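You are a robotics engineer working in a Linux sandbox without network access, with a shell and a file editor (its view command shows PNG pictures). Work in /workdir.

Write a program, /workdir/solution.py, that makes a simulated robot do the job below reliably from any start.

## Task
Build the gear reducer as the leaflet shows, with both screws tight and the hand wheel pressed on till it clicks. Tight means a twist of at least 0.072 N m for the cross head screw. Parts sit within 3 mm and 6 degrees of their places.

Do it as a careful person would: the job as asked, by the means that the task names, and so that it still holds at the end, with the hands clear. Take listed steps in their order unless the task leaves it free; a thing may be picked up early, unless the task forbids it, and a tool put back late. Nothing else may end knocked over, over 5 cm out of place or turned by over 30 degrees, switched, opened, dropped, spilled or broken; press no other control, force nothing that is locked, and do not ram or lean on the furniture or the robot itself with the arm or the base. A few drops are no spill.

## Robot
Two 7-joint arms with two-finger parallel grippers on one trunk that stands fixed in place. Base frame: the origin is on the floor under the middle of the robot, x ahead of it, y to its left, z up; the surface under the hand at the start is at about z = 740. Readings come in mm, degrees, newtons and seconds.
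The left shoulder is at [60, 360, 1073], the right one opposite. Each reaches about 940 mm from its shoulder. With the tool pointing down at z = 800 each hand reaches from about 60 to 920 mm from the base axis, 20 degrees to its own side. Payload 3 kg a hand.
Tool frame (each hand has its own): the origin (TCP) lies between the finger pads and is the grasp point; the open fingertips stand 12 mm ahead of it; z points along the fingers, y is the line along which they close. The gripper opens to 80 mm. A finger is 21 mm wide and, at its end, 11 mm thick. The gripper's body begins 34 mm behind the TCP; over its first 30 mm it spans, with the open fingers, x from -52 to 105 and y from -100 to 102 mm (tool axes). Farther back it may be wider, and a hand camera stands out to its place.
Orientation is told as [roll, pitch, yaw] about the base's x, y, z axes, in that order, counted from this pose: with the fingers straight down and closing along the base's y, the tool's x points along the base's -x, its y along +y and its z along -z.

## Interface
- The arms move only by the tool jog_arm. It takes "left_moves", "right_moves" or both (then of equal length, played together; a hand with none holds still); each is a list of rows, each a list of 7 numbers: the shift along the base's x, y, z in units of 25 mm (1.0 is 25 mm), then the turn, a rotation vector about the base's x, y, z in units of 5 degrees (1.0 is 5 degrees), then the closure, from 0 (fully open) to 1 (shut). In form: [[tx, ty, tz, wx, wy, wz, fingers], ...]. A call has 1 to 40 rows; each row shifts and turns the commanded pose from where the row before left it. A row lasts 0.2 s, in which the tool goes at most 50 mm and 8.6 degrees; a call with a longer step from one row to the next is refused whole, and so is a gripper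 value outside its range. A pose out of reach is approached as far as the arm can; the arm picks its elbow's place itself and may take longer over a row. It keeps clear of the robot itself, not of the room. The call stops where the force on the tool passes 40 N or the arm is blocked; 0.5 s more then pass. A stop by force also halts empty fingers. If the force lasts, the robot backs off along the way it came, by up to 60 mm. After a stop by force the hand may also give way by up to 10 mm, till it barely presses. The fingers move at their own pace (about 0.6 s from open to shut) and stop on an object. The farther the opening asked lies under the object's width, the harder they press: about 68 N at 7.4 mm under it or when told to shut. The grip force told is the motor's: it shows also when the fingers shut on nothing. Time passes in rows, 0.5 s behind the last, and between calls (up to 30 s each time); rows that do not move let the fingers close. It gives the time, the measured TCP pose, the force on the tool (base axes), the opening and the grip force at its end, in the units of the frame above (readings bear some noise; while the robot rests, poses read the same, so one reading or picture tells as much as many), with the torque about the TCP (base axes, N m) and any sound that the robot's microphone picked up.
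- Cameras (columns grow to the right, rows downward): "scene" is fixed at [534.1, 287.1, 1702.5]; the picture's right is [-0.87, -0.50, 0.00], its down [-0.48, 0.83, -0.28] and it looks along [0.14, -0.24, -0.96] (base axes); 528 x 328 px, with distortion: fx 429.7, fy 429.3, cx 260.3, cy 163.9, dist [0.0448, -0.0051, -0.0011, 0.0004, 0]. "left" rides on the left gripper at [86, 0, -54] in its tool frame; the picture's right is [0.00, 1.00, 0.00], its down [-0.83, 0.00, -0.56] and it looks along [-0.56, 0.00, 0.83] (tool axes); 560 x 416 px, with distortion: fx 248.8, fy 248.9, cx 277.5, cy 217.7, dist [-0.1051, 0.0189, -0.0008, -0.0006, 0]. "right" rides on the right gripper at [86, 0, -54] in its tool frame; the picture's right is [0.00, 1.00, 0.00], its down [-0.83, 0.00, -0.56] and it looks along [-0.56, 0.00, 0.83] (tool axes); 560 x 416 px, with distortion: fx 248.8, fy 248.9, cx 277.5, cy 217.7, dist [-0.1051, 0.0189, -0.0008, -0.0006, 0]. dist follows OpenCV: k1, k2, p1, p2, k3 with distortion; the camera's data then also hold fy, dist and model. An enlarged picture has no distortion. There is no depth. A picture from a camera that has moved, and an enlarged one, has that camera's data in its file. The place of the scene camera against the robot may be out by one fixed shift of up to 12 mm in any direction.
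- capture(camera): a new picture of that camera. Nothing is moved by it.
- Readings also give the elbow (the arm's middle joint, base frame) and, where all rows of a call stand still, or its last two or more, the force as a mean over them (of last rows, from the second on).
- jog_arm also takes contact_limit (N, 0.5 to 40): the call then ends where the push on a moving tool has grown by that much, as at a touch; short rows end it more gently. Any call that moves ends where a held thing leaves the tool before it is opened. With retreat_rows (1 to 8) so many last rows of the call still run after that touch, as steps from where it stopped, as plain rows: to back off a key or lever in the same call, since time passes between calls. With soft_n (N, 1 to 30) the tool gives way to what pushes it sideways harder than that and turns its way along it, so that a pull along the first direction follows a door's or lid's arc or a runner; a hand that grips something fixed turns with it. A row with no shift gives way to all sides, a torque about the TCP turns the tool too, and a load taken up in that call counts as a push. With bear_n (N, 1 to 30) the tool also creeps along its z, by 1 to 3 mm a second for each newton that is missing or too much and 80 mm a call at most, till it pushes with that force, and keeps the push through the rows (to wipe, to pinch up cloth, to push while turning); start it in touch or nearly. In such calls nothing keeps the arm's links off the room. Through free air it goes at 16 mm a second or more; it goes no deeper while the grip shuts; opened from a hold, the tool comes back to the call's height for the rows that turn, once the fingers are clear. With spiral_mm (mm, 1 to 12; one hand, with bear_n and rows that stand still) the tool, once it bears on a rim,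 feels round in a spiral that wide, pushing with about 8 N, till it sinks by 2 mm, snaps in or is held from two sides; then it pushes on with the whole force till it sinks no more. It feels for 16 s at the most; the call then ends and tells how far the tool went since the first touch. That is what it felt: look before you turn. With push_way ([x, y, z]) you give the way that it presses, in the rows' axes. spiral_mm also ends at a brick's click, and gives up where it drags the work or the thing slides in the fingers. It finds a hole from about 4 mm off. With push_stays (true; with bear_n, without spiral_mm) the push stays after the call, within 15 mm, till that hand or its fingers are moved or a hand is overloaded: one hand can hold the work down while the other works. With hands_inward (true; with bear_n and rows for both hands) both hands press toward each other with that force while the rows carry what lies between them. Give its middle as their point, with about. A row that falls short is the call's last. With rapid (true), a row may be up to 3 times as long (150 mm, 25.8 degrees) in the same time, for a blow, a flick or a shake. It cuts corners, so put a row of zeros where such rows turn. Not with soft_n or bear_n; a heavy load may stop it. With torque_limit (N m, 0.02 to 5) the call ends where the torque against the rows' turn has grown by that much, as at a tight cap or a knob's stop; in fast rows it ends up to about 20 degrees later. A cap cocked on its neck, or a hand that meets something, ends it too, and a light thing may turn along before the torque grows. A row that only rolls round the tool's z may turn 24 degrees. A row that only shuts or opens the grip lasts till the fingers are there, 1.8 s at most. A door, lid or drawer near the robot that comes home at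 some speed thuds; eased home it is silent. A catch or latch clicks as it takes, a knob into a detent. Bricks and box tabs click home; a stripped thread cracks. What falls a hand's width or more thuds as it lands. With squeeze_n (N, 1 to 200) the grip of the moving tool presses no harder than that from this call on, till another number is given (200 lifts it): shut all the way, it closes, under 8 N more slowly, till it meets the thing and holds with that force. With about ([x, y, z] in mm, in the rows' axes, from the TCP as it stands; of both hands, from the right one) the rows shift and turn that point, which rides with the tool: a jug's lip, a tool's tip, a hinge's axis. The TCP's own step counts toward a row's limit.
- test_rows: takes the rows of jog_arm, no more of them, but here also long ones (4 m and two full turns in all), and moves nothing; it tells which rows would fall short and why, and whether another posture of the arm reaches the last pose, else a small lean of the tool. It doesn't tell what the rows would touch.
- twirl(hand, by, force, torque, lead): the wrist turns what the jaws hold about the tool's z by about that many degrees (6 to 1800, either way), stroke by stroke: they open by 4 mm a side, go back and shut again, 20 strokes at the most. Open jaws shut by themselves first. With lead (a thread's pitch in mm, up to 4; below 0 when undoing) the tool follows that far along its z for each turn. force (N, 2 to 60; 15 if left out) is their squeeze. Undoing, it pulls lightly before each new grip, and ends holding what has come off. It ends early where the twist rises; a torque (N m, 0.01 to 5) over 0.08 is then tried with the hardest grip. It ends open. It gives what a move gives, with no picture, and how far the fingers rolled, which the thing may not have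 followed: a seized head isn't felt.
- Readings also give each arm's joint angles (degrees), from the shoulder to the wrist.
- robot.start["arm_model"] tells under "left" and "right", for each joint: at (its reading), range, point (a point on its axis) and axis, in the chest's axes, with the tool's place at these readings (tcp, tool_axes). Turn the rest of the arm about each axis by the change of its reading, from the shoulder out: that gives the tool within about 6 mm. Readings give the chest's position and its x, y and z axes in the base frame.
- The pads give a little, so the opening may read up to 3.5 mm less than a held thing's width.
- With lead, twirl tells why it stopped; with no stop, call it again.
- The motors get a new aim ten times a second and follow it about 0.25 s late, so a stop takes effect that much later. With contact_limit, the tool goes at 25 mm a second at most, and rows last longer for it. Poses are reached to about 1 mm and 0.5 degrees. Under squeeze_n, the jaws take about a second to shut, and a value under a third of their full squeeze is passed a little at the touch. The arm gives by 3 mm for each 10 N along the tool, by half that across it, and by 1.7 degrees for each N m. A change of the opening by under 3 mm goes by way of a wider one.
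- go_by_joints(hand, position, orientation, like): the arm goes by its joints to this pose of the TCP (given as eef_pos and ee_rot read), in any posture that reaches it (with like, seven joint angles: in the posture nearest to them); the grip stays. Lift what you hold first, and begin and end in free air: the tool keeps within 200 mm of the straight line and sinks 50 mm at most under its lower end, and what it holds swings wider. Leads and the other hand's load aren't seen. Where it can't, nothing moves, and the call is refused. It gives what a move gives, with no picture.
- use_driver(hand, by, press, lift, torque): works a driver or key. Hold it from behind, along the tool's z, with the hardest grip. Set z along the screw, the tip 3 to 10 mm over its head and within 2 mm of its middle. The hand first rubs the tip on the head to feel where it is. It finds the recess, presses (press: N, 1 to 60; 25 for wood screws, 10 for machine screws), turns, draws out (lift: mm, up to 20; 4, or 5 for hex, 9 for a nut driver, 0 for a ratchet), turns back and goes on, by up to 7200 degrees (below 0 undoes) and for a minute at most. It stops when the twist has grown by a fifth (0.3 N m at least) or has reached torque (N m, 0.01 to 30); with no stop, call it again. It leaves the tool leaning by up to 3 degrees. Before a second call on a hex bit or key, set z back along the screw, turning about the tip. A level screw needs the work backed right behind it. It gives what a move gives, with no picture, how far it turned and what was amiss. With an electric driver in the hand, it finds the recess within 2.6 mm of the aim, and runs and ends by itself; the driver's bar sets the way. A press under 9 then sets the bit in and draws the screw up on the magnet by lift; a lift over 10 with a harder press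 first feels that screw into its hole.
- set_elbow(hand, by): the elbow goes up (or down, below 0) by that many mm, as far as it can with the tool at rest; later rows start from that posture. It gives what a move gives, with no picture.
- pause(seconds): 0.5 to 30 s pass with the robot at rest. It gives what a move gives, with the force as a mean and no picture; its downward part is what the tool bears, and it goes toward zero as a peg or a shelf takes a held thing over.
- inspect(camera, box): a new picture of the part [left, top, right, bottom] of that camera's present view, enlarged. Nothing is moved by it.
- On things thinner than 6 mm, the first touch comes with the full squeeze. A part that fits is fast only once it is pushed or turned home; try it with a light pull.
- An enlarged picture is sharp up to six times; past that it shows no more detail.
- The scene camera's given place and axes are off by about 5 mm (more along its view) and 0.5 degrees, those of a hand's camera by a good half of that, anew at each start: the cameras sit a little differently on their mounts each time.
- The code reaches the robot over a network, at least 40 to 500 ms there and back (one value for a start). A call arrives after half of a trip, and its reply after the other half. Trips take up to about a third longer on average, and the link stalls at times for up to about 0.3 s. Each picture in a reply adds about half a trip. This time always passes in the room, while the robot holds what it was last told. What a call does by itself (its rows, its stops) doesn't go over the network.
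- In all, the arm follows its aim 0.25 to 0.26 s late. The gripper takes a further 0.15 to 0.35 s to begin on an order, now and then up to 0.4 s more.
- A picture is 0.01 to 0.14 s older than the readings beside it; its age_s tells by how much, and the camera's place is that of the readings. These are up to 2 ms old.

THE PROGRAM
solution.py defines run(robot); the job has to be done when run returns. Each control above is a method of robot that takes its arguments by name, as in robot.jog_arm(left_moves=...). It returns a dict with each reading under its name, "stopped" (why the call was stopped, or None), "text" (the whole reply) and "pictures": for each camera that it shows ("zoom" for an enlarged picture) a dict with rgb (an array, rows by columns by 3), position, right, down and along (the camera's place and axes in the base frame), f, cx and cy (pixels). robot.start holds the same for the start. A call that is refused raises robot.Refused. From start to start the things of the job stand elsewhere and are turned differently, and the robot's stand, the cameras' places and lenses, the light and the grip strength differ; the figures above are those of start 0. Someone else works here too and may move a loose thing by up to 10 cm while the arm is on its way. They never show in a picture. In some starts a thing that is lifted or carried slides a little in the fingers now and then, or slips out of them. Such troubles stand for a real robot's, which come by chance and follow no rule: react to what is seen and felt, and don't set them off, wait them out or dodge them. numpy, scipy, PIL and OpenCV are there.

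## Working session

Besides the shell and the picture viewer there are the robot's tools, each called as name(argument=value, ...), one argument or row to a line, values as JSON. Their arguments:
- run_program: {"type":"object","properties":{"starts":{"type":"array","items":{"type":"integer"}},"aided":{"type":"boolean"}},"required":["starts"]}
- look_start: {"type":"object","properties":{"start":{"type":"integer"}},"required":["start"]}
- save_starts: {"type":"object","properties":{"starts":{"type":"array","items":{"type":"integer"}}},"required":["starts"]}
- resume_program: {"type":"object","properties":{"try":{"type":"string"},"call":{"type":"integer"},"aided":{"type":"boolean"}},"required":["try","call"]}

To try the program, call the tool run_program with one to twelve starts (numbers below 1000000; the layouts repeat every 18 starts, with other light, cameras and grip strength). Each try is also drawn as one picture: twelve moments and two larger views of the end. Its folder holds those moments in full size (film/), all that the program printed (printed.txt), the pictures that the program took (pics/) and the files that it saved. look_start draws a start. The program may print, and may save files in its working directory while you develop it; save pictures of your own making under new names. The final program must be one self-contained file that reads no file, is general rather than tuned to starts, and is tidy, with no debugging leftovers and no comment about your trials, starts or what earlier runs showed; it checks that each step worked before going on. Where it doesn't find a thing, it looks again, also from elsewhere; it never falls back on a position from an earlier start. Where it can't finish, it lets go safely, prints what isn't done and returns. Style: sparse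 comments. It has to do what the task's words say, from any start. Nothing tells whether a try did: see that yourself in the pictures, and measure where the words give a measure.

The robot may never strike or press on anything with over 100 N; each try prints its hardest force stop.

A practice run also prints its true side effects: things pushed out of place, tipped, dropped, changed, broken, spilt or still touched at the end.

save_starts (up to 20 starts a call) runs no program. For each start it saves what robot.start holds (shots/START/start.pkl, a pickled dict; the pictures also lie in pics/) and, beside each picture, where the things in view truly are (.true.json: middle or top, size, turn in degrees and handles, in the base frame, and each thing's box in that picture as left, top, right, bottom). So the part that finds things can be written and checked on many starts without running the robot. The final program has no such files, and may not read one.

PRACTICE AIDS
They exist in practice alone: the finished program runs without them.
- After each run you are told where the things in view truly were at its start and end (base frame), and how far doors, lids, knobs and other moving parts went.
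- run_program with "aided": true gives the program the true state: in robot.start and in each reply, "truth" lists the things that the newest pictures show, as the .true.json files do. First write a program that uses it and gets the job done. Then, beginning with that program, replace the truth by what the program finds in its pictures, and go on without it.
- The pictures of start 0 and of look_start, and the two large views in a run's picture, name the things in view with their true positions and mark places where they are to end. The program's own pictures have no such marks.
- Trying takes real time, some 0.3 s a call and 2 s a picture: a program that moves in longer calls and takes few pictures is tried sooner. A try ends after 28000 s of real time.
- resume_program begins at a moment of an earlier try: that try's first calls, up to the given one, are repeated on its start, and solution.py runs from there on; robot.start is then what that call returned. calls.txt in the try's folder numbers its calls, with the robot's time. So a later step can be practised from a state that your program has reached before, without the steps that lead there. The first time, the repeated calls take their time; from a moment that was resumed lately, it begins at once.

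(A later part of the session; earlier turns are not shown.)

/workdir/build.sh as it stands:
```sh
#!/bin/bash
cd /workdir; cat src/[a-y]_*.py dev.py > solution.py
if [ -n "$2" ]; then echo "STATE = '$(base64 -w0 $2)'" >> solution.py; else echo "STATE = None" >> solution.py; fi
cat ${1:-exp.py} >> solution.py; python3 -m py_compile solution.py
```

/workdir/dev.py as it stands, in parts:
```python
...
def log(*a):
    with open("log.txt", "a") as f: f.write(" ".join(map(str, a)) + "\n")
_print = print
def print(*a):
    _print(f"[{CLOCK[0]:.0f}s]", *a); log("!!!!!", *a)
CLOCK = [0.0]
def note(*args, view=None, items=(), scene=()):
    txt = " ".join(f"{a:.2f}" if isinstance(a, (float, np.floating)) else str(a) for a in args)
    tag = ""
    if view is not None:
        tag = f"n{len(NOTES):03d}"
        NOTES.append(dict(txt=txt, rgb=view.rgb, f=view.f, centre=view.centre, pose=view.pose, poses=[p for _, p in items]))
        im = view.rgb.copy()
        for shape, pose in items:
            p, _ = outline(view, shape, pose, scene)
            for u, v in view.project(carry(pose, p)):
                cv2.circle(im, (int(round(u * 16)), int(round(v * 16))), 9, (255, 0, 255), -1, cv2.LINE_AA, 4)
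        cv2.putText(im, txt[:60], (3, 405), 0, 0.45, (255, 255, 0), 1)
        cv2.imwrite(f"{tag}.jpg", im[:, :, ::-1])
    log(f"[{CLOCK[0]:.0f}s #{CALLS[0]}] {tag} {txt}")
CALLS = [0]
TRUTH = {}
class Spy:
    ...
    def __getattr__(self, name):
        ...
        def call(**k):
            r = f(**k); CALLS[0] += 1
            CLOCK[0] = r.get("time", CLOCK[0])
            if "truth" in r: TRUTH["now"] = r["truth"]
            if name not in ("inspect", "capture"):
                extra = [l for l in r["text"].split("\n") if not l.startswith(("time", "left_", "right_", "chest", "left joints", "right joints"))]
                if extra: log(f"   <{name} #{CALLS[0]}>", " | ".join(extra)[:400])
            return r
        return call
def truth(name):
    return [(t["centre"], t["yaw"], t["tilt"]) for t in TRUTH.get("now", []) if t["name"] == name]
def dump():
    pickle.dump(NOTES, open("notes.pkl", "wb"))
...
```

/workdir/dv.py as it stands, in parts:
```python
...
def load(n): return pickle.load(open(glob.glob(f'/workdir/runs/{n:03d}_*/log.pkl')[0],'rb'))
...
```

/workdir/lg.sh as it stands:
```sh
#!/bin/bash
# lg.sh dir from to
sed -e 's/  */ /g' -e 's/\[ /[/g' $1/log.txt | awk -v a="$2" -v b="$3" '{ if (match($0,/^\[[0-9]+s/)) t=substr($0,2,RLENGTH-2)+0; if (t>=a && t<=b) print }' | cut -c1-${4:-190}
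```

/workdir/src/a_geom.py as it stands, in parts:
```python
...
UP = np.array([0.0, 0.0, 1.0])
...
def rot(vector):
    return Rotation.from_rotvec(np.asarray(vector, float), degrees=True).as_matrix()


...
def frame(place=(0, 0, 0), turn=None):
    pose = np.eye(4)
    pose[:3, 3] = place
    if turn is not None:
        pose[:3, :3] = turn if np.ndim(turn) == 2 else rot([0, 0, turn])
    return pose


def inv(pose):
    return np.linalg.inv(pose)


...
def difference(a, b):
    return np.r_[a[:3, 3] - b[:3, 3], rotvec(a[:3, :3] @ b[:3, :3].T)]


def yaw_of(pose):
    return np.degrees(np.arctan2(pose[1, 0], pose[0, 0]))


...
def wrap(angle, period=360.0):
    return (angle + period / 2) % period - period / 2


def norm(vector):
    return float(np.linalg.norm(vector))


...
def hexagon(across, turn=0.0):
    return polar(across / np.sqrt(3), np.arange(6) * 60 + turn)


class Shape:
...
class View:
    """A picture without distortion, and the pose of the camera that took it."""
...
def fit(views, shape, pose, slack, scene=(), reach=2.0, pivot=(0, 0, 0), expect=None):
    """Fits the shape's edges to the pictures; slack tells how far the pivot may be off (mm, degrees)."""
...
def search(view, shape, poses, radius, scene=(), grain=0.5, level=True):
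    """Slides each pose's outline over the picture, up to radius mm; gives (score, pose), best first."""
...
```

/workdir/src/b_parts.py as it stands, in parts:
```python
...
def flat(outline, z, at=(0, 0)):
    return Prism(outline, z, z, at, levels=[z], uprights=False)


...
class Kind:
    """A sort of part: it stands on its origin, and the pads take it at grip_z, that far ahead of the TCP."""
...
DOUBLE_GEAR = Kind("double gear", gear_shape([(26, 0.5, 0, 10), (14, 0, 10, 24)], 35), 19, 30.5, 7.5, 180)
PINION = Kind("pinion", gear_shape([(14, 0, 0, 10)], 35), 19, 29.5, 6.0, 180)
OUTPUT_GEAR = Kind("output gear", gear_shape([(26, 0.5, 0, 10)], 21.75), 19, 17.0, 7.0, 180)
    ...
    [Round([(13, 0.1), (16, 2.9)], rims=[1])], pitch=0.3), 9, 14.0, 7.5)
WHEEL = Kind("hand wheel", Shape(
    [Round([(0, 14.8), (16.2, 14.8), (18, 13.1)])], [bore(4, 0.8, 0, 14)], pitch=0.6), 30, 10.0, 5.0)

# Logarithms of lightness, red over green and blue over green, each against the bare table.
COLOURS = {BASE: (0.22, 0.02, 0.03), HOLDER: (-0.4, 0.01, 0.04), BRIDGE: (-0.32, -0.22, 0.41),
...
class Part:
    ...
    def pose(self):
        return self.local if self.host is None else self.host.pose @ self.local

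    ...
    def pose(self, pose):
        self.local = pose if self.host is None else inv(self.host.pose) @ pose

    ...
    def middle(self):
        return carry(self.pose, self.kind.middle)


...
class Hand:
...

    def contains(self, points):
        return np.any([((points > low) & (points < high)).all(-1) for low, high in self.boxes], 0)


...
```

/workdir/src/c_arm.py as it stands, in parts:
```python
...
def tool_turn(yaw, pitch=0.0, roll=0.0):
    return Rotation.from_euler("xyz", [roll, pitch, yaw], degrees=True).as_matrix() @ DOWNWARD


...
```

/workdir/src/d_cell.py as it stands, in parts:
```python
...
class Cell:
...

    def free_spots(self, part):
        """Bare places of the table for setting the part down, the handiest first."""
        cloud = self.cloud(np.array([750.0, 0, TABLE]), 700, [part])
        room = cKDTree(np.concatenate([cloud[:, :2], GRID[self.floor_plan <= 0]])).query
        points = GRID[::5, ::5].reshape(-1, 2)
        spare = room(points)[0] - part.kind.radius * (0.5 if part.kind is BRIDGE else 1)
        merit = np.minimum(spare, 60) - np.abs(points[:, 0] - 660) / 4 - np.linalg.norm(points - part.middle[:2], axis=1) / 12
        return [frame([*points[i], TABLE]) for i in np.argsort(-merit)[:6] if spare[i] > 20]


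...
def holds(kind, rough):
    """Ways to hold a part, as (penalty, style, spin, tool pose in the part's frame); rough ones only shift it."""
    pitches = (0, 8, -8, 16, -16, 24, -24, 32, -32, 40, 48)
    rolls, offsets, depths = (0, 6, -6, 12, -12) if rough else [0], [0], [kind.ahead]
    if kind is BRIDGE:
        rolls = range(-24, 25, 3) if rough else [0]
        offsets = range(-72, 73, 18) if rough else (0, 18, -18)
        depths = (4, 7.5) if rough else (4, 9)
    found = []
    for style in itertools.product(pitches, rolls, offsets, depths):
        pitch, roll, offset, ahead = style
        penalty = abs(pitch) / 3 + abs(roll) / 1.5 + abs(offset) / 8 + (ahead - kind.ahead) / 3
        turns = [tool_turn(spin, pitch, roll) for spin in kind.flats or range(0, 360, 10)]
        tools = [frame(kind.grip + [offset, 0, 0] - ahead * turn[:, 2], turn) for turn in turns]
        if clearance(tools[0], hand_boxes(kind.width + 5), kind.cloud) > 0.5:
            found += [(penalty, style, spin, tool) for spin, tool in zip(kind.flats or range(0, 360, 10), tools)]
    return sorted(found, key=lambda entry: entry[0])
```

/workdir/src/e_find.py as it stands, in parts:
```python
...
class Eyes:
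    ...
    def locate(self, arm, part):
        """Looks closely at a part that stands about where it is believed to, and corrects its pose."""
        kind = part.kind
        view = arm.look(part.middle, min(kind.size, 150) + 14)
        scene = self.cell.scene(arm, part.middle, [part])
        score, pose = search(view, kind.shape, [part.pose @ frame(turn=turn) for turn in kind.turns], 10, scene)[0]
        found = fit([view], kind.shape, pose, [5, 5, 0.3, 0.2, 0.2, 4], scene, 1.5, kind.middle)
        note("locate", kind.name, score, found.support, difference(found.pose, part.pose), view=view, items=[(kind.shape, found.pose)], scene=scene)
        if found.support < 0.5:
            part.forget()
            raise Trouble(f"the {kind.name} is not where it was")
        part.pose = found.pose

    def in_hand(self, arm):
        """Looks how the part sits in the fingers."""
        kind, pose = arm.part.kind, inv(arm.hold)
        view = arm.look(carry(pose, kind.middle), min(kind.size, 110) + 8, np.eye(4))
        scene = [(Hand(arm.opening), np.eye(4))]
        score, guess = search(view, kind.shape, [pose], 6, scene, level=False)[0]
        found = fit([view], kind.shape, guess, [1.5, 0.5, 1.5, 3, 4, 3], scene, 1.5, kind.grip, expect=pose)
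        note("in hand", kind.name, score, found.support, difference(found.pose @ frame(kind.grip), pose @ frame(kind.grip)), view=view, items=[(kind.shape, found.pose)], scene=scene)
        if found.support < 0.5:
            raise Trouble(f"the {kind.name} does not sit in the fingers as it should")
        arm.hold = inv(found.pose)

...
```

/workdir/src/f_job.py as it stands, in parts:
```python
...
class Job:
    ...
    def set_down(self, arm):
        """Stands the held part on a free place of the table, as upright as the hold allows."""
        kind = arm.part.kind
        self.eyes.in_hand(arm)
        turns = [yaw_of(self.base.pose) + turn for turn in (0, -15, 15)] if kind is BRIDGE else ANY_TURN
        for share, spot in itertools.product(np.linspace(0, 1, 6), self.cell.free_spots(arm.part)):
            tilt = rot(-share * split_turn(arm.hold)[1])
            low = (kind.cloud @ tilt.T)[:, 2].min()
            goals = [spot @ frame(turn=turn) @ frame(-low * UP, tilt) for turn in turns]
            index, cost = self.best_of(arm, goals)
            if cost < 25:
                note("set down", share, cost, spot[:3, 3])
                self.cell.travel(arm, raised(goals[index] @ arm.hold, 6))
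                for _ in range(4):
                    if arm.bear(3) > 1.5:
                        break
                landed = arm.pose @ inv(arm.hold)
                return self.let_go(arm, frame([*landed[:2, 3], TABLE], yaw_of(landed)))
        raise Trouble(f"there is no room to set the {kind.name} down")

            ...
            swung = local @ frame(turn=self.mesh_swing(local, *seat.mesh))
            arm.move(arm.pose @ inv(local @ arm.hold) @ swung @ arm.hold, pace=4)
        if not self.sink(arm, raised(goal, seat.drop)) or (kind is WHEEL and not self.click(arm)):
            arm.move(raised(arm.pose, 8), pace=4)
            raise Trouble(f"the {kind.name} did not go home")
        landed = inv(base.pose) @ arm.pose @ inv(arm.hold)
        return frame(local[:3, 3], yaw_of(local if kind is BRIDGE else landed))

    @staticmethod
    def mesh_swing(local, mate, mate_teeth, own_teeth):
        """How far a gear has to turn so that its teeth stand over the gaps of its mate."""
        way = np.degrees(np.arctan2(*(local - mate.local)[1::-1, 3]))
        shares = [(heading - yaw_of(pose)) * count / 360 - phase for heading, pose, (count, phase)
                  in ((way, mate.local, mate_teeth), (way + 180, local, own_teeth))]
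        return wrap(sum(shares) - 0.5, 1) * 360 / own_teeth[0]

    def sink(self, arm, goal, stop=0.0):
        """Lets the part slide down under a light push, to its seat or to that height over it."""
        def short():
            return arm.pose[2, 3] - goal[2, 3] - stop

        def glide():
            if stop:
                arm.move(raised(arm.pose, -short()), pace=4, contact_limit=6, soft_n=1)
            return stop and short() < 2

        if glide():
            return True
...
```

```bash
cd /workdir && ./lg.sh runs/025_start7 0 100 220; echo; ./lg.sh runs/025_start9 520 620 260; ls runs/025_start9 runs/025_start9/film
```

```text
[0s #0] ===== finding the parts
[8s #7] blob base 0.26 [719.26 30.58] 71.49
[8s #8] n000 identify base 0.68 0.88 [719.82 30.9 740.3 ] -108.66
[8s #8] blob bridge 0.61 [866.79 63.79] 95.15
[8s #9] n001 identify bridge 0.63 0.92 [864.15 62.52 753.71] -84.98
[8s #9] blob output gear 0.32 [642.84 -215.49] 152.73
[8s #10] n002 identify output gear 0.40 0.94 [643.41 -217.72 739.63] 15.30
[8s #10] blob pinion 0.31 [644.56 191.94] 89.99
[8s #11] n003 identify pinion 0.45 0.83 [646.91 191.55 741.03] 76.06
[8s #11] blob hand wheel 0.22 [615.25 -27.65] 90.00
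[8s #12] n004 identify hand wheel 0.68 0.69 [615.19 -27.19 742.91] -0.02
[8s #12] blob spacer 0.19 [586.99 -107.31] 79.54
[8s #13] n005 identify spacer 0.59 0.90 [586.47 -108.11 739.24] 0.52
[8s #13] blob bush 0.25 [726.78 222.98] 89.98
[8s #14] n006 identify bush 0.64 0.92 [724.85 218.17 741.02] -0.21
[8s #14] blob bush 0.38 [588.34 163.17] 19.79
[8s #15] n007 identify bush 0.66 0.81 [588.66 159.34 741.61] 0.17
[8s #15] blob bush 0.73 [881.37 -182.16] 89.97
[8s #16] n008 identify bush 0.21 0.18 [878.27 -183.4 740.16] -0.00
[8s #16] blob bush 1.16 [799.34 -181.72] 89.97
[8s #17] n009 identify bush 0.24 0.17 [801.8 -181.68 739.62] 0.00
[34s #20] blob holder 0.10 [849.24 310.51] 108.00
[34s #21] n010 identify holder 0.37 0.68 [852.82 309.58 740.21] -72.06
[34s #21] blob double gear 0.21 [608.43 311.09] 156.50
[34s #22] n011 identify double gear 0.52 0.63 [608.43 312.32 739.95] 96.06
[34s #22] blob bush 0.09 [689.42 322.18] 179.84
[34s #23] n012 identify bush 0.68 0.79 [688.3 321.99 739.67] -0.07
[34s #23] ===== making room for the spacer
[34s #23] ===== making room for the double gear
[34s #23] ===== making room for the pinion
[34s #23] ===== making room for the output gear
[34s #23] ===== making room for the bridge
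[62s #25] n013 locate bridge 0.59 0.80 [1.43 0.58 0.12 0.47 -0.13 0.31]
[64s #26] pick bridge left 31.16 (np.float64(-82.21829656330515), array([-13.25, -19.7 , 0. ])) 8.63 [-1.97 -2.32 10.86]
 <jog_arm #28> stopped in row 4 (left hand): the force on the tool changed by as much as was asked; the commanded pose now lies on the row's line, as far along as the tool got
!!!!! Trying again: the hand met something on its way to the bridge.
[72s #31] n014 locate bridge 0.57 0.81 [0.07 -0.04 0.18 -0. 0.02 -0.13]
[74s #32] pick bridge left 31.81 (np.float64(-82.3447574186297), array([-13.3 , -19.66, 0. ])) 8.52 [-1.97 -2.32 10.86]
 <jog_arm #34> stopped in row 4 (left hand): the force on the tool changed by as much as was asked; the commanded pose now lies on the row's line, as far along as the tool got
!!!!! Trying again: the hand met something on its way to the bridge.
[80s #37] n015 locate bridge 0.58 0.83 [-0.16 0.21 0.28 -0.01 0.03 -0.11]
[83s #38] pick bridge left 32.82 (np.float64(-83.51695257946004), array([-5.3 , -21.74, 0. ])) 7.32 [-0.97 -2.69 10.93]
[88s #41] gripped 26.20 [-1. -0.6 2.8]
[90s #43] n016 in hand bridge 0.23 0.81 [-0.37 -0.19 1.58 1.3 0.59 -3.07]

[531s #190] bear 5 [-0.3 -0.83 -0.81 0.13 -0.06 5.34] [0.2 0.4 4. ]
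[536s #193] n065 base 0.40 0.77 [-0.74 -0.11 1.28 0.19 0.27 0.23]
[536s #193] n066 lift output gear 0.41 0.85 0.00 [0.21 0.58 -0.49 -0.34 -0.22 -0.44]
 truth reducer base [638.0, 48.0, 769.0] foot/top [740.0, 799.0] yaw -127.0 tilt 0
 truth output gear [618.0, 21.0, 786.0] foot/top [775.0, 797.0] yaw -132.0 tilt 0
[536s #193] ===== the bridge
[556s #196] n067 locate bridge 0.60 0.90 [-0.31 0.6 0.72 -0.06 -0.05 -0.13]
[558s #197] pick bridge left 11.57 (np.float64(-67.44023918900065), array([-7.44, -3.12, 0. ])) 17.36 [-1.25 0. 12.91]
[564s #200] gripped 25.70 [-0.6 0.6 0.4]
 <jog_arm #202> stopped in row 14 (left hand): the held thing left the tool; the commanded pose is now the measured one
!!!!! Trying again: the left hand did not get where it was sent.
[580s #206] blob bridge 0.71 [750.22 -10.28] 91.94
[580s #207] n068 identify bridge 0.45 0.62 [752.55 -6.98 744.01] 91.75
!!!!! Trying again: there is no way to take the bridge to its place.
!!!!! Trying again: there is no way to take the bridge to its place.
!!!!! Trying again: there is no way to take the bridge to its place.
!!!!! Trying again: there is no way to take the bridge to its place.
!!!!! Trying again: there is no way to take the bridge to its place.
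!!!!! Trying again: there is no way to take the bridge to its place.
!!!!! Stopped: there is no way to take the bridge to its place. Not done: the bridge, a screw, tightening a screw, a screw, tightening a screw, the hand wheel.
runs/025_start9:
calls.txt
film
film.png
log.txt
n000.jpg
n001.jpg
n002.jpg
n003.jpg
n004.jpg
n005.jpg
n006.jpg
n007.jpg
n008.jpg
n009.jpg
n010.jpg
n011.jpg
n012.jpg
n013.jpg
n014.jpg
n015.jpg
n016.jpg
n017.jpg
n018.jpg
n019.jpg
n020.jpg
n021.jpg
n022.jpg
n023.jpg
n024.jpg
n025.jpg
n026.jpg
n027.jpg
n028.jpg
n029.jpg
n030.jpg
n031.jpg
n032.jpg
n033.jpg
n034.jpg
n035.jpg
n036.jpg
n037.jpg
n038.jpg
n039.jpg
n040.jpg
n041.jpg
n042.jpg
n043.jpg
n044.jpg
n045.jpg
n046.jpg
n047.jpg
n048.jpg
n049.jpg
n050.jpg
n051.jpg
n052.jpg
n053.jpg
n054.jpg
n055.jpg
n056.jpg
n057.jpg
n058.jpg
n059.jpg
n060.jpg
n061.jpg
n062.jpg
n063.jpg
n064.jpg
n065.jpg
n066.jpg
n067.jpg
n068.jpg
notes.pkl
pics
printed.txt
solution.py

runs/025_start9/film:
00_0s.png
01_31s.png
02_60s.png
03_93s.png
04_126s.png
05_163s.png
06_194s.png
07_250s.png
08_324s.png
09_408s.png
10_495s.png
11_600s.png
```

```bash
cd /workdir && ./lg.sh runs/025_start14 500 700 220; cat sheet.py
```

```text
[504s #190] n063 locate output gear 0.49 0.90 [-0.74 -1.01 -0.16 0.1 -0.13 0.14]
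[510s #191] pick output gear right 5.41 (np.float64(26.36048340937945), array([0.1 , -0.13, 0. ])) 213.80 [0. 0. 24.]
[516s #194] gripped 16.90 [0.1 -0.2 2.8]
[522s #197] n064 in hand output gear 0.36 0.82 [0.18 0.02 0.21 -0.25 -0.03 -2.85]
[522s #198] n065 base 0.47 0.64 [-0.32 1.94 1.14 0.35 -0.29 0.18]
[522s #199] n066 gauge double gear 0.40 0.95 [-0.48 1.81 -0.7 0.11 -0.09 0.04]
[540s #203] bear 5 [1.21 -1.01 -2.93 0.11 0.25 4.28] [0.3 0.6 1.8]
[542s #204] bear 5 [1.51 -0.81 -3.03 0.12 0.15 4.28] [-0.3 0.3 4. ]
[546s #207] n067 base 0.40 0.63 [0.55 -0.62 0.09 0.32 0.05 -0.1 ]
[546s #207] n068 lift output gear 0.36 0.91 0.00 [0.59 -0.17 -1.56 -0.27 0.03 0.2 ]
 truth reducer base [688.0, 63.0, 769.0] foot/top [740.0, 799.0] yaw -57.0 tilt 0
 truth output gear [708.0, 33.0, 786.0] foot/top [775.0, 797.0] yaw 12.0 tilt 0
[546s #207] ===== the bridge
[568s #210] n069 locate bridge 0.61 0.76 [-0.88 -1.5 1.67 0.02 0.04 0.2 ]
[571s #211] pick bridge left 31.50 (np.float64(-100.81087434124379), array([-11.92, -18.91, 0. ])) 9.03 [-36.97 -2.69 10.93]
[577s #214] gripped 26.40 [-0.1 0.2 0.4]
[578s #216] n070 in hand bridge 0.21 0.28 [1.11 2.09 2.55 -1.1 0.05 -0.99]
!!!!! Trying again: the bridge does not sit in the fingers as it should.
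[583s #218] n071 in hand bridge 0.21 0.34 [2.65 2.82 2.08 0.95 1.28 -1.58]
!!!!! Trying again: the bridge does not sit in the fingers as it should.
[585s #220] n072 in hand bridge 0.21 0.33 [2.57 2.82 2.13 1.14 1.25 -1.6 ]
!!!!! Trying again: the bridge does not sit in the fingers as it should.
[585s #221] n073 in hand bridge 0.21 0.34 [2.24 2.78 2.29 0.55 1.18 -1.47]
!!!!! Trying again: the bridge does not sit in the fingers as it should.
[585s #222] n074 in hand bridge 0.21 0.32 [2.64 2.87 2.1 1.15 1.26 -1.58]
!!!!! Trying again: the bridge does not sit in the fingers as it should.
[585s #223] n075 in hand bridge 0.21 0.32 [2.65 2.9 2.11 1.18 1.25 -1.54]
!!!!! Trying again: the bridge does not sit in the fingers as it should.
[585s #224] n076 in hand bridge 0.21 0.32 [2.44 2.86 2.21 0.69 1.23 -1.51]
!!!!! Trying again: the bridge does not sit in the fingers as it should.
[585s #225] n077 in hand bridge 0.21 0.33 [2.65 2.86 2.1 0.96 1.27 -1.56]
!!!!! Stopped: the bridge does not sit in the fingers as it should. Not done: the bridge, a screw, tightening a screw, a screw, tightening a screw, the hand wheel.
[585s #226] n078 in hand bridge 0.22 0.34 [2.52 2.8 2.14 0.82 1.29 -1.63]
!!!!! While clearing away: the bridge does not sit in the fingers as it should.
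import sys, cv2, numpy as np
out=sys.argv[1]; ncol=int(sys.argv[2]); sc=float(sys.argv[3]); fs=sys.argv[4:]
ims=[cv2.imread(f) for f in fs]
ims=[cv2.resize(i,None,fx=sc,fy=sc,interpolation=cv2.INTER_CUBIC if sc>1 else cv2.INTER_AREA) for i in ims]
h=max(i.shape[0] for i in ims); w=max(i.shape[1] for i in ims)
nr=(len(ims)+ncol-1)//ncol
g=np.zeros((nr*h,ncol*w,3),np.uint8)
for k,i in enumerate(ims):
    r,c=divmod(k,ncol); g[r*h:r*h+i.shape[0],c*w:c*w+i.shape[1]]=i
    cv2.putText(g,fs[k].split('/')[-1][:-4],(c*w+3,r*h+12),0,0.4,(0,255,255),1)
cv2.imwrite(out,g)
```

```bash
cd /workdir && python3 sheet.py /tmp/s.png 3 1 runs/025_start14/n069.jpg runs/025_start14/n070.jpg runs/025_start14/n073.jpg runs/025_start7/n013.jpg runs/025_start7/n016.jpg runs/025_start9/n068.jpg
```

```text
(no output)
```

View /tmp/s.png

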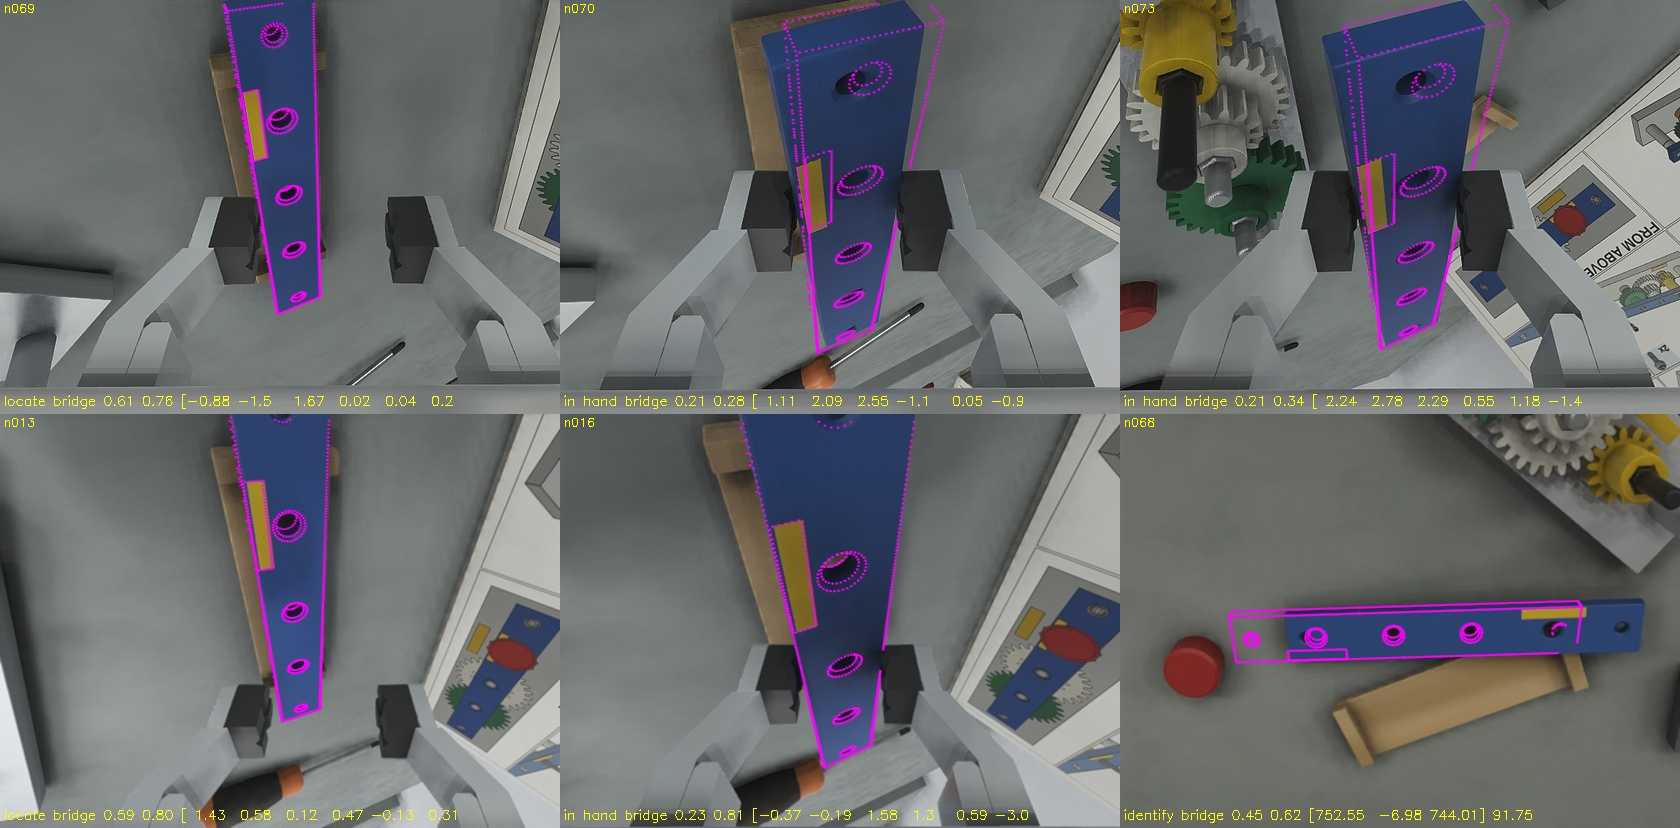

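View /workdir/runs/025_start9/film.png

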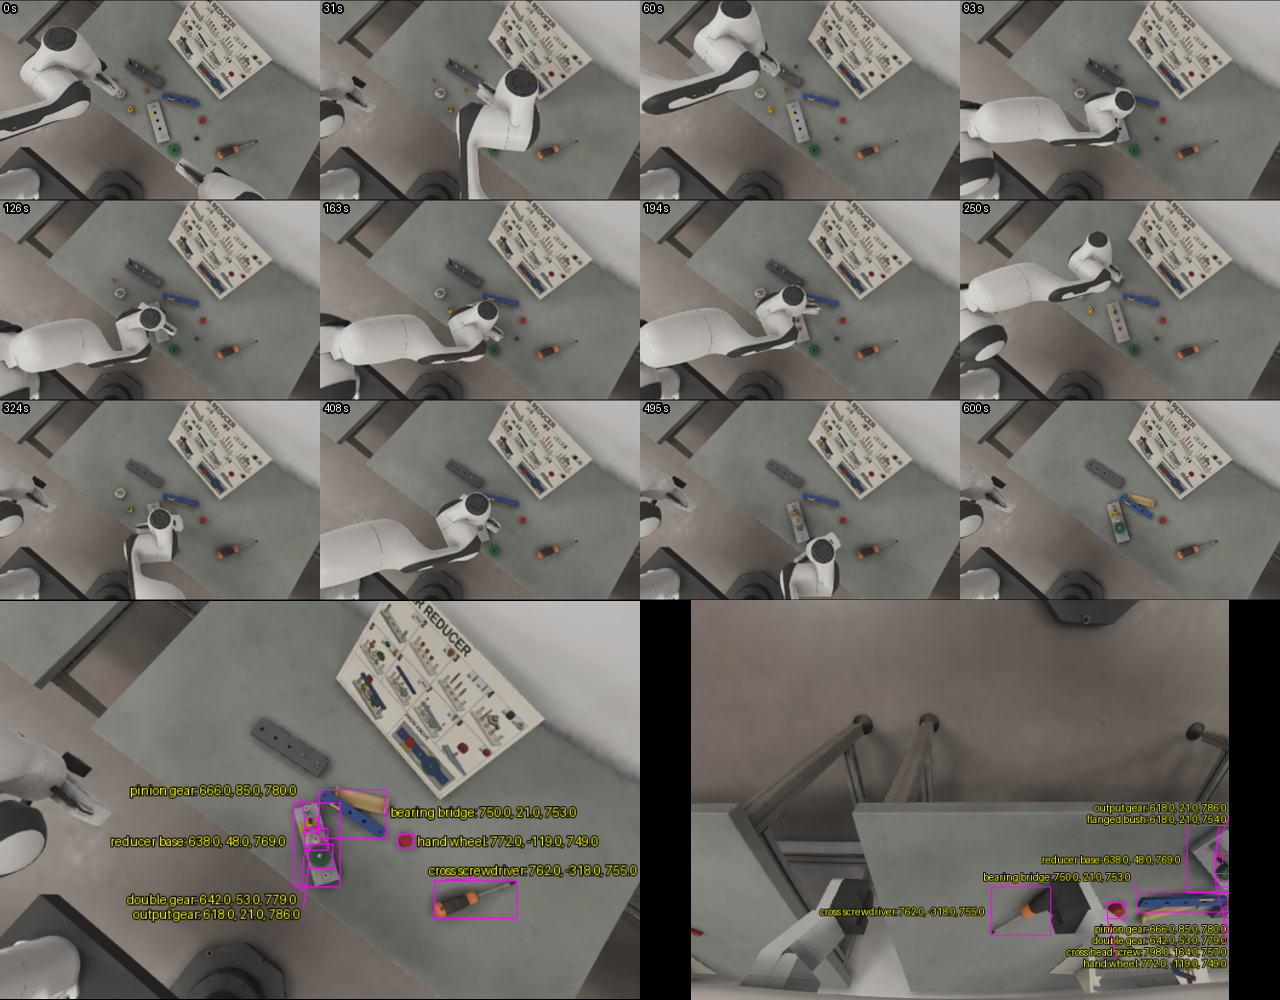

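```bash
cd /workdir && ./lg.sh runs/025_start14 150 440 170 | grep -v "base 0\.\|reducer base" | head -90
```

```text
[158s #70] n028 locate input shaft 0.53 0.88 [-0.73 -4.24 -0.55 -0.08 0.02 -0.16]
[162s #71] pick input shaft left 11.08 (np.float64(-149.61080529978426), array([8.01, -13.78, 0. ])) 9.73 [0.95 -0.55 47.85]
[167s #74] gripped 9.00 [0.8 0.4 -0.2]
[175s #77] n029 in hand input shaft 0.39 0.79 [0.18 0.03 -1.13 0.77 0.76 -2.31]
[182s #80] bear 5 [-0.62 -2.46 2.82 -0.21 0.15 0.12] [0.8 -1.2 -1. ]
[185s #81] bear 5 [-0.32 -2.46 -2.38 -0.24 -0.06 -0.04] [1.2 -0.2 4.3]
[189s #84] n032 lift input shaft 0.52 0.82 1.50 [0.03 -0.1 -0.3 0.93 -0.1 -3.76]
 truth input shaft [663.0, 102.0, 789.0] foot/top [750.0, 828.0] yaw -40.0 tilt 1
[189s #84] ===== the short shaft
[196s #86] n033 locate short shaft 0.29 0.78 [0.97 -5.68 -0.46 -0.34 0.07 -0.22]
[199s #87] pick short shaft left 9.63 (np.float64(-149.64008337020053), array([7.74, -13.74, 0. ])) 24.84 [0.72 -0.41 44.88]
[205s #90] gripped 9.00 [-0.1 -0.2 0.2]
[212s #93] n034 in hand short shaft 0.33 0.83 [0.25 0.04 -1.18 0.3 0.5 0.06]
[220s #96] bear 5 [-0.07 -1.08 -0.68 0.3 0.03 -0.2 ] [-1.1 0.7 6.7]
[224s #99] n037 lift short shaft 0.41 0.87 0.00 [0.14 -0.11 -0.38 0.02 0.11 0.03]
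 truth short shaft [685.0, 68.0, 780.0] foot/top [750.0, 810.0] yaw -57.0 tilt 0
[224s #99] ===== the short shaft
[232s #101] n038 locate short shaft 0.27 0.84 [-0.94 -5.76 -0. 0.02 0.13 53.44]
[235s #102] pick short shaft left 5.65 (np.float64(-36.0145353910778), array([-4.75, -6.36, 0. ])) 25.86 [-0.36 -0.21 44.97]
[240s #105] gripped 8.80 [0.1 -0.7 1.1]
[246s #108] n039 in hand short shaft 0.35 0.73 [-1.63 0.03 -0.35 0.02 0.47 0.42]
[254s #111] bear 5 [0.78 -0.68 0.77 0.15 -0.45 0.32] [-0.4 -0.8 4.7]
[258s #114] n042 lift short shaft 0.40 0.74 0.00 [0.1 0.04 -0.17 -0.4 -0.51 -1.14]
 truth short shaft [707.0, 34.0, 780.0] foot/top [750.0, 810.0] yaw -119.0 tilt 1
[258s #114] ===== the spacer
[273s #117] n043 locate spacer 0.62 0.81 [-0.18 -1.03 -1.22 -0.25 -0.12 -2.19]
[275s #118] pick spacer right 7.84 (np.float64(78.20011325747699), array([-0.25, -0.12, 0. ])) 110.43 [0. 0. 16.]
[281s #121] gripped 17.20 [0.1 -0.3 0.8]
[286s #124] n044 in hand spacer 0.53 0.94 [-0.57 -0.03 0.55 -0.15 -1.1 -0.01]
[298s #127] bear 5 [0.41 -0.82 31.27 0.36 -0.16 -0.51] [-0.6 0.4 5.7]
[302s #128] bear 6 [0.61 0.28 -4.93 0.39 -0.07 -0.01] [0.3 0.3 4.3]
[306s #131] n047 lift spacer 0.56 0.78 0.00 [0.18 -0.17 -1.24 0.12 0.35 0.07]
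 truth gear spacer [707.0, 33.0, 768.0] foot/top [762.0, 775.0] yaw -123.0 tilt 0
[306s #131] ===== the double gear
[322s #134] n048 locate double gear 0.48 0.67 [-1.19 1.17 0.68 0.08 0.07 138.45]
[330s #135] pick double gear left 6.79 (np.float64(18.784597421326623), array([-0.03, 0.07, 0. ])) 254.04 [0. 0. 38.]
[336s #138] gripped 17.50 [0.6 -0.9 2.6]
[343s #141] n049 in hand double gear 0.33 0.72 [-1.48 -0.01 0.31 -0.05 -0.09 0.53]
[356s #144] bear 5 [0. -0.66 33.25 -0.25 0.1 0.12] [-0.2 0.3 3.6]
[361s #145] bear 6 [-0.2 -0.96 33.15 -0.04 -0.19 -0.08] [-0.3 0.7 4.4]
[366s #146] bear 10 [0.3 -0.06 32.65 -0.05 0.11 -0.38] [-0.4 1.5 8.5]
!!!!! Trying again: the double gear did not go home.
[371s #150] n051 in hand double gear 0.34 0.77 [-0.05 -0. 0.06 0.07 0.03 0.18]
[384s #153] bear 5 [0.7 0.12 34.56 -0.21 -0.17 -0.06] [0.5 -0.3 4.3]
[389s #154] bear 6 [0.7 -0.28 34.56 -0.11 -0.16 -0.16] [0.1 -0.5 5. ]
[394s #155] bear 10 [0.8 -0.18 34.36 -0.3 -0.37 -0.16] [-0.6 0. 9.1]
!!!!! Trying again: the double gear did not go home.
[403s #159] n053 in hand double gear 0.32 0.74 [-0.04 -0.06 0.04 -0.14 0.07 0.07]
[417s #162] bear 5 [-0.49 -1.39 32.38 -0.27 -0.12 0. ] [0.4 0.1 3.3]
[421s #163] bear 6 [-0.29 -1.79 32.28 0.18 -0.12 0. ] [0.3 1.2 6.3]
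[426s #164] bear 10 [-0.79 -0.19 15.98 0.18 -0.12 0.1 ] [-0.4 0.2 -0.8]
[429s #165] bear 10 [-0.99 -0.89 -1.12 0.22 -0.25 0. ] [0.6 -0.6 9.7]
[434s #169] n056 lift double gear 0.33 0.71 0.00 [-0.47 0.18 -0.6 -0.05 -0.15 -0.2 ]
 truth double gear [685.0, 68.0, 779.0] foot/top [762.0, 797.0] yaw 150.0 tilt 0
[434s #169] ===== the pinion
```

```bash
cd /workdir && cat sv.py | head -40 && python3 - <<'E'
import re
p='src/b_parts.py'; s=open(p).read()
s=s.replace('''WHEEL = Kind("hand wheel"''','''SOCKET = Shape([], marks=[flat(hexagon(10.8, 30), 0)], pitch=0.4)
WHEEL = Kind("hand wheel"''')
s=s.replace('''    def contains(self, points):
        return np.any([((points > low)''','''    def contains(self, points):
        return np.any([((points > low)''')
s=s.replace('''# Logarithms of lightness''','''GEARS = (DOUBLE_GEAR, PINION, OUTPUT_GEAR)

# Logarithms of lightness''')
open(p,'w').write(s)
p='src/d_cell.py'; s=open(p).read()
s=s.replace("turns = [tool_turn(spin, pitch, roll) for spin in kind.flats or range(0, 360, 10)]",
"turns = [rot(spin * UP) @ rot([roll, 0, 0]) @ tool_turn(0, pitch) for spin in kind.flats or range(0, 360, 10)]")
s=s.replace('''    def free_spots(self, part):
        """Bare places of the table for setting the part down, the handiest first."""''','''    def free_spots(self, arm):
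        """Bare places of the table for setting the held part down, the handiest first."""
        part = arm.part''')
s=s.replace("np.linalg.norm(points - part.middle[:2], axis=1) / 12","np.linalg.norm(points - arm.pose[:2, 3], axis=1) / 12")
open(p,'w').write(s)
p='src/f_job.py'; s=open(p).read()
s=s.replace("self.cell.free_spots(arm.part)","self.cell.free_spots(arm)")
open(p,'w').write(s)
E
cat > t16.py <<'E'
import pickle, glob, numpy as np
exec("".join(open(f).read() for f in sorted(glob.glob("src/[a-y]_*.py"))))
def note(*a, **k): pass
from sv import mkview
np.set_printoptions(precision=2, suppress=True)
for d in sorted(glob.glob("runs/025_*")):
    for n in pickle.load(open(d+"/notes.pkl","rb")):
        for kind in GEARS:
            if n["txt"].startswith("locate "+kind.name):
                v = View.__new__(View); v.rgb=n["rgb"]; v.f=n["f"]; v.centre=n["centre"]; v.pose=n["pose"]; v.size=np.array(v.rgb.shape[1::-1]); v.tone=cv2.GaussianBlur(v.rgb.astype(np.float32)+25,(0,0),0.7)
                p = n["poses"][0]
                r = search(v, SOCKET, [p @ frame([0,0,kind.height], t) for t in range(-30,30,2)], 1.0, grain=0.2)
                h = fit([v], SOCKET, r[0][1], [1,1,.2,.2,.2,4], (), 0.7)
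                dy = difference(h.pose, p)[5]
                fs = [fit([v], kind.shape, p @ frame(turn=dy+t), [5,5,.3,.2,.2,4], (), 1.5, kind.middle) for t in (0,60,120)]
                print(d, n["txt"][:30], "hex", round(r[0][0],2), round(r[10][0],2), round(h.support,2), round(dy,1), [(round(f.support,2), round(wrap(difference(f.pose,p)[5]-dy,60),1)) for f in fs])
E
python3 t16.py
```

```text
import pickle,glob,numpy as np,cv2,sys
sys.path.insert(0,'/workdir')
np.set_printoptions(precision=2,suppress=True,linewidth=180)
def mkview(M,d):
    return M.View(dict(f=d['f'],cx=d['centre'][0],cy=d['centre'][1],rgb=d['rgb']),d['pose'])
def surveys():
    for f in sorted(glob.glob('/workdir/runs/024_*/survey.pkl')):
        d=pickle.load(open(f,'rb')); t={}
        for x in d['truth']: t[(x['name'],round(x['centre'][0]),round(x['centre'][1]))]=x
        d['truth']=list(t.values()); yield int(f.split('start')[1].split('/')[0]),d
def grid(ims,n):
    h=max(i.shape[0] for i in ims); w=max(i.shape[1] for i in ims)
    g=np.zeros(((len(ims)+n-1)//n*h,n*w,3),np.uint8)
    for k,i in enumerate(ims):
        r,c=divmod(k,n); g[r*h:r*h+i.shape[0],c*w:c*w+i.shape[1]]=i
    return g
def save(f,im): cv2.imwrite('/workdir/pics/'+f,np.ascontiguousarray(im[:,:,::-1]))
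runs/025_start14 locate double gear 0.48 0.67 [ hex 0.7 0.49 0.93 27.0 [(np.float64(0.79), np.float64(0.7)), (np.float64(0.38), np.float64(3.8)), (np.float64(0.37), np.float64(-2.4))]
runs/025_start14 locate pinion 0.52 0.81 [ 0.5  hex 0.68 0.48 0.68 -1.5 [(np.float64(0.8), np.float64(1.5)), (np.float64(0.63), np.float64(5.0)), (np.float64(0.6), np.float64(-2.0))]
runs/025_start14 locate output gear 0.49 0.90 [ hex 0.68 0.45 0.92 5.1 [(np.float64(0.39), np.float64(1.9)), (np.float64(0.44), np.float64(-2.2)), (np.float64(0.92), np.float64(-0.5))]
runs/025_start9 locate double gear 0.01 0.00 [ hex 0.02 0.02 0.0 -18.2 [(np.float64(0.0), np.float64(-0.2)), (np.float64(0.0), np.float64(-0.2)), (np.float64(0.0), np.float64(0.3))]
runs/025_start9 locate double gear 0.49 0.79 [ hex 0.68 0.48 0.78 -1.9 [(np.float64(0.8), np.float64(1.9)), (np.float64(0.66), np.float64(-2.7)), (np.float64(0.35), np.float64(-1.0))]
runs/025_start9 locate pinion 0.52 0.82 [ 1.98 hex 0.66 0.44 0.7 0.5 [(np.float64(0.82), np.float64(-0.5)), (np.float64(0.58), np.float64(2.7)), (np.float64(0.53), np.float64(-4.2))]
runs/025_start9 locate output gear 0.47 0.88 [ hex 0.69 0.44 0.84 1.1 [(np.float64(0.88), np.float64(-1.1)), (np.float64(0.37), np.float64(1.5)), (np.float64(0.87), np.float64(3.5))]
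```

```bash
cd /workdir && python3 - <<'E'
p='src/e_find.py'; s=open(p).read()
s=s.replace('''        note("locate", kind.name''','''        if kind in GEARS and found.support > 0.3:
            found = self.clock(view, kind, found.pose, scene)
        note("locate", kind.name''')
s=s.replace('''    def in_hand(self, arm):''','''    @staticmethod
    def clock(view, kind, pose, scene):
        """A gear's teeth fit in many turns; its hexagonal socket tells which is the true one."""
        top = frame(kind.height * UP)
        socket = search(view, SOCKET, [pose @ top @ frame(turn=turn) for turn in range(0, 60, 2)], 1, grain=0.2)[0][1]
        socket = fit([view], SOCKET, socket, [1, 1, 0.2, 0.2, 0.2, 4], (), 0.7).pose
        pose = pose @ frame(turn=yaw_of(inv(pose) @ socket))
        fits = [fit([view], kind.shape, pose @ frame(turn=turn), [5, 5, 0.3, 0.2, 0.2, 4], scene, 1.5, kind.middle)
                for turn in (0, 60, 120)]
        return max(fits, key=lambda found: found.support - abs(wrap(yaw_of(inv(pose) @ found.pose), 60)) / 30)

    def in_hand(self, arm):''')
open(p,'w').write(s)
p='dev.py'; s=open(p).read()
s=s.replace('''                if extra: log(f"   <{name} #{CALLS[0]}>", " | ".join(extra)[:400])''','''                if extra: log(f"   <{name} #{CALLS[0]}>", " | ".join(extra)[:400])
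                if r.get("stopped"):
                    h = "left" if "left_moves" in k or k.get("hand") == "left" else "right"
                    log("      at", r[h + "_eef_pos"], r[h + "_ee_rot"], "F", r[h + "_force"], "T", r[h + "_torque"], r[h + "_opening"])
                    if "left the tool" in r["stopped"]:
                        _print(f"[{CLOCK[0]:.0f}s] SLIP", LAST[0], r[h + "_eef_pos"])''')
s=s.replace('''    tag = ""
''','''    tag = ""
    if args[0] == "pick": LAST[0] = args[1]
''')
s=s.replace("CALLS = [0]","CALLS = [0]; LAST = [None]")
open(p,'w').write(s)
E
./build.sh exp0.py
```

```text
(no output)
```

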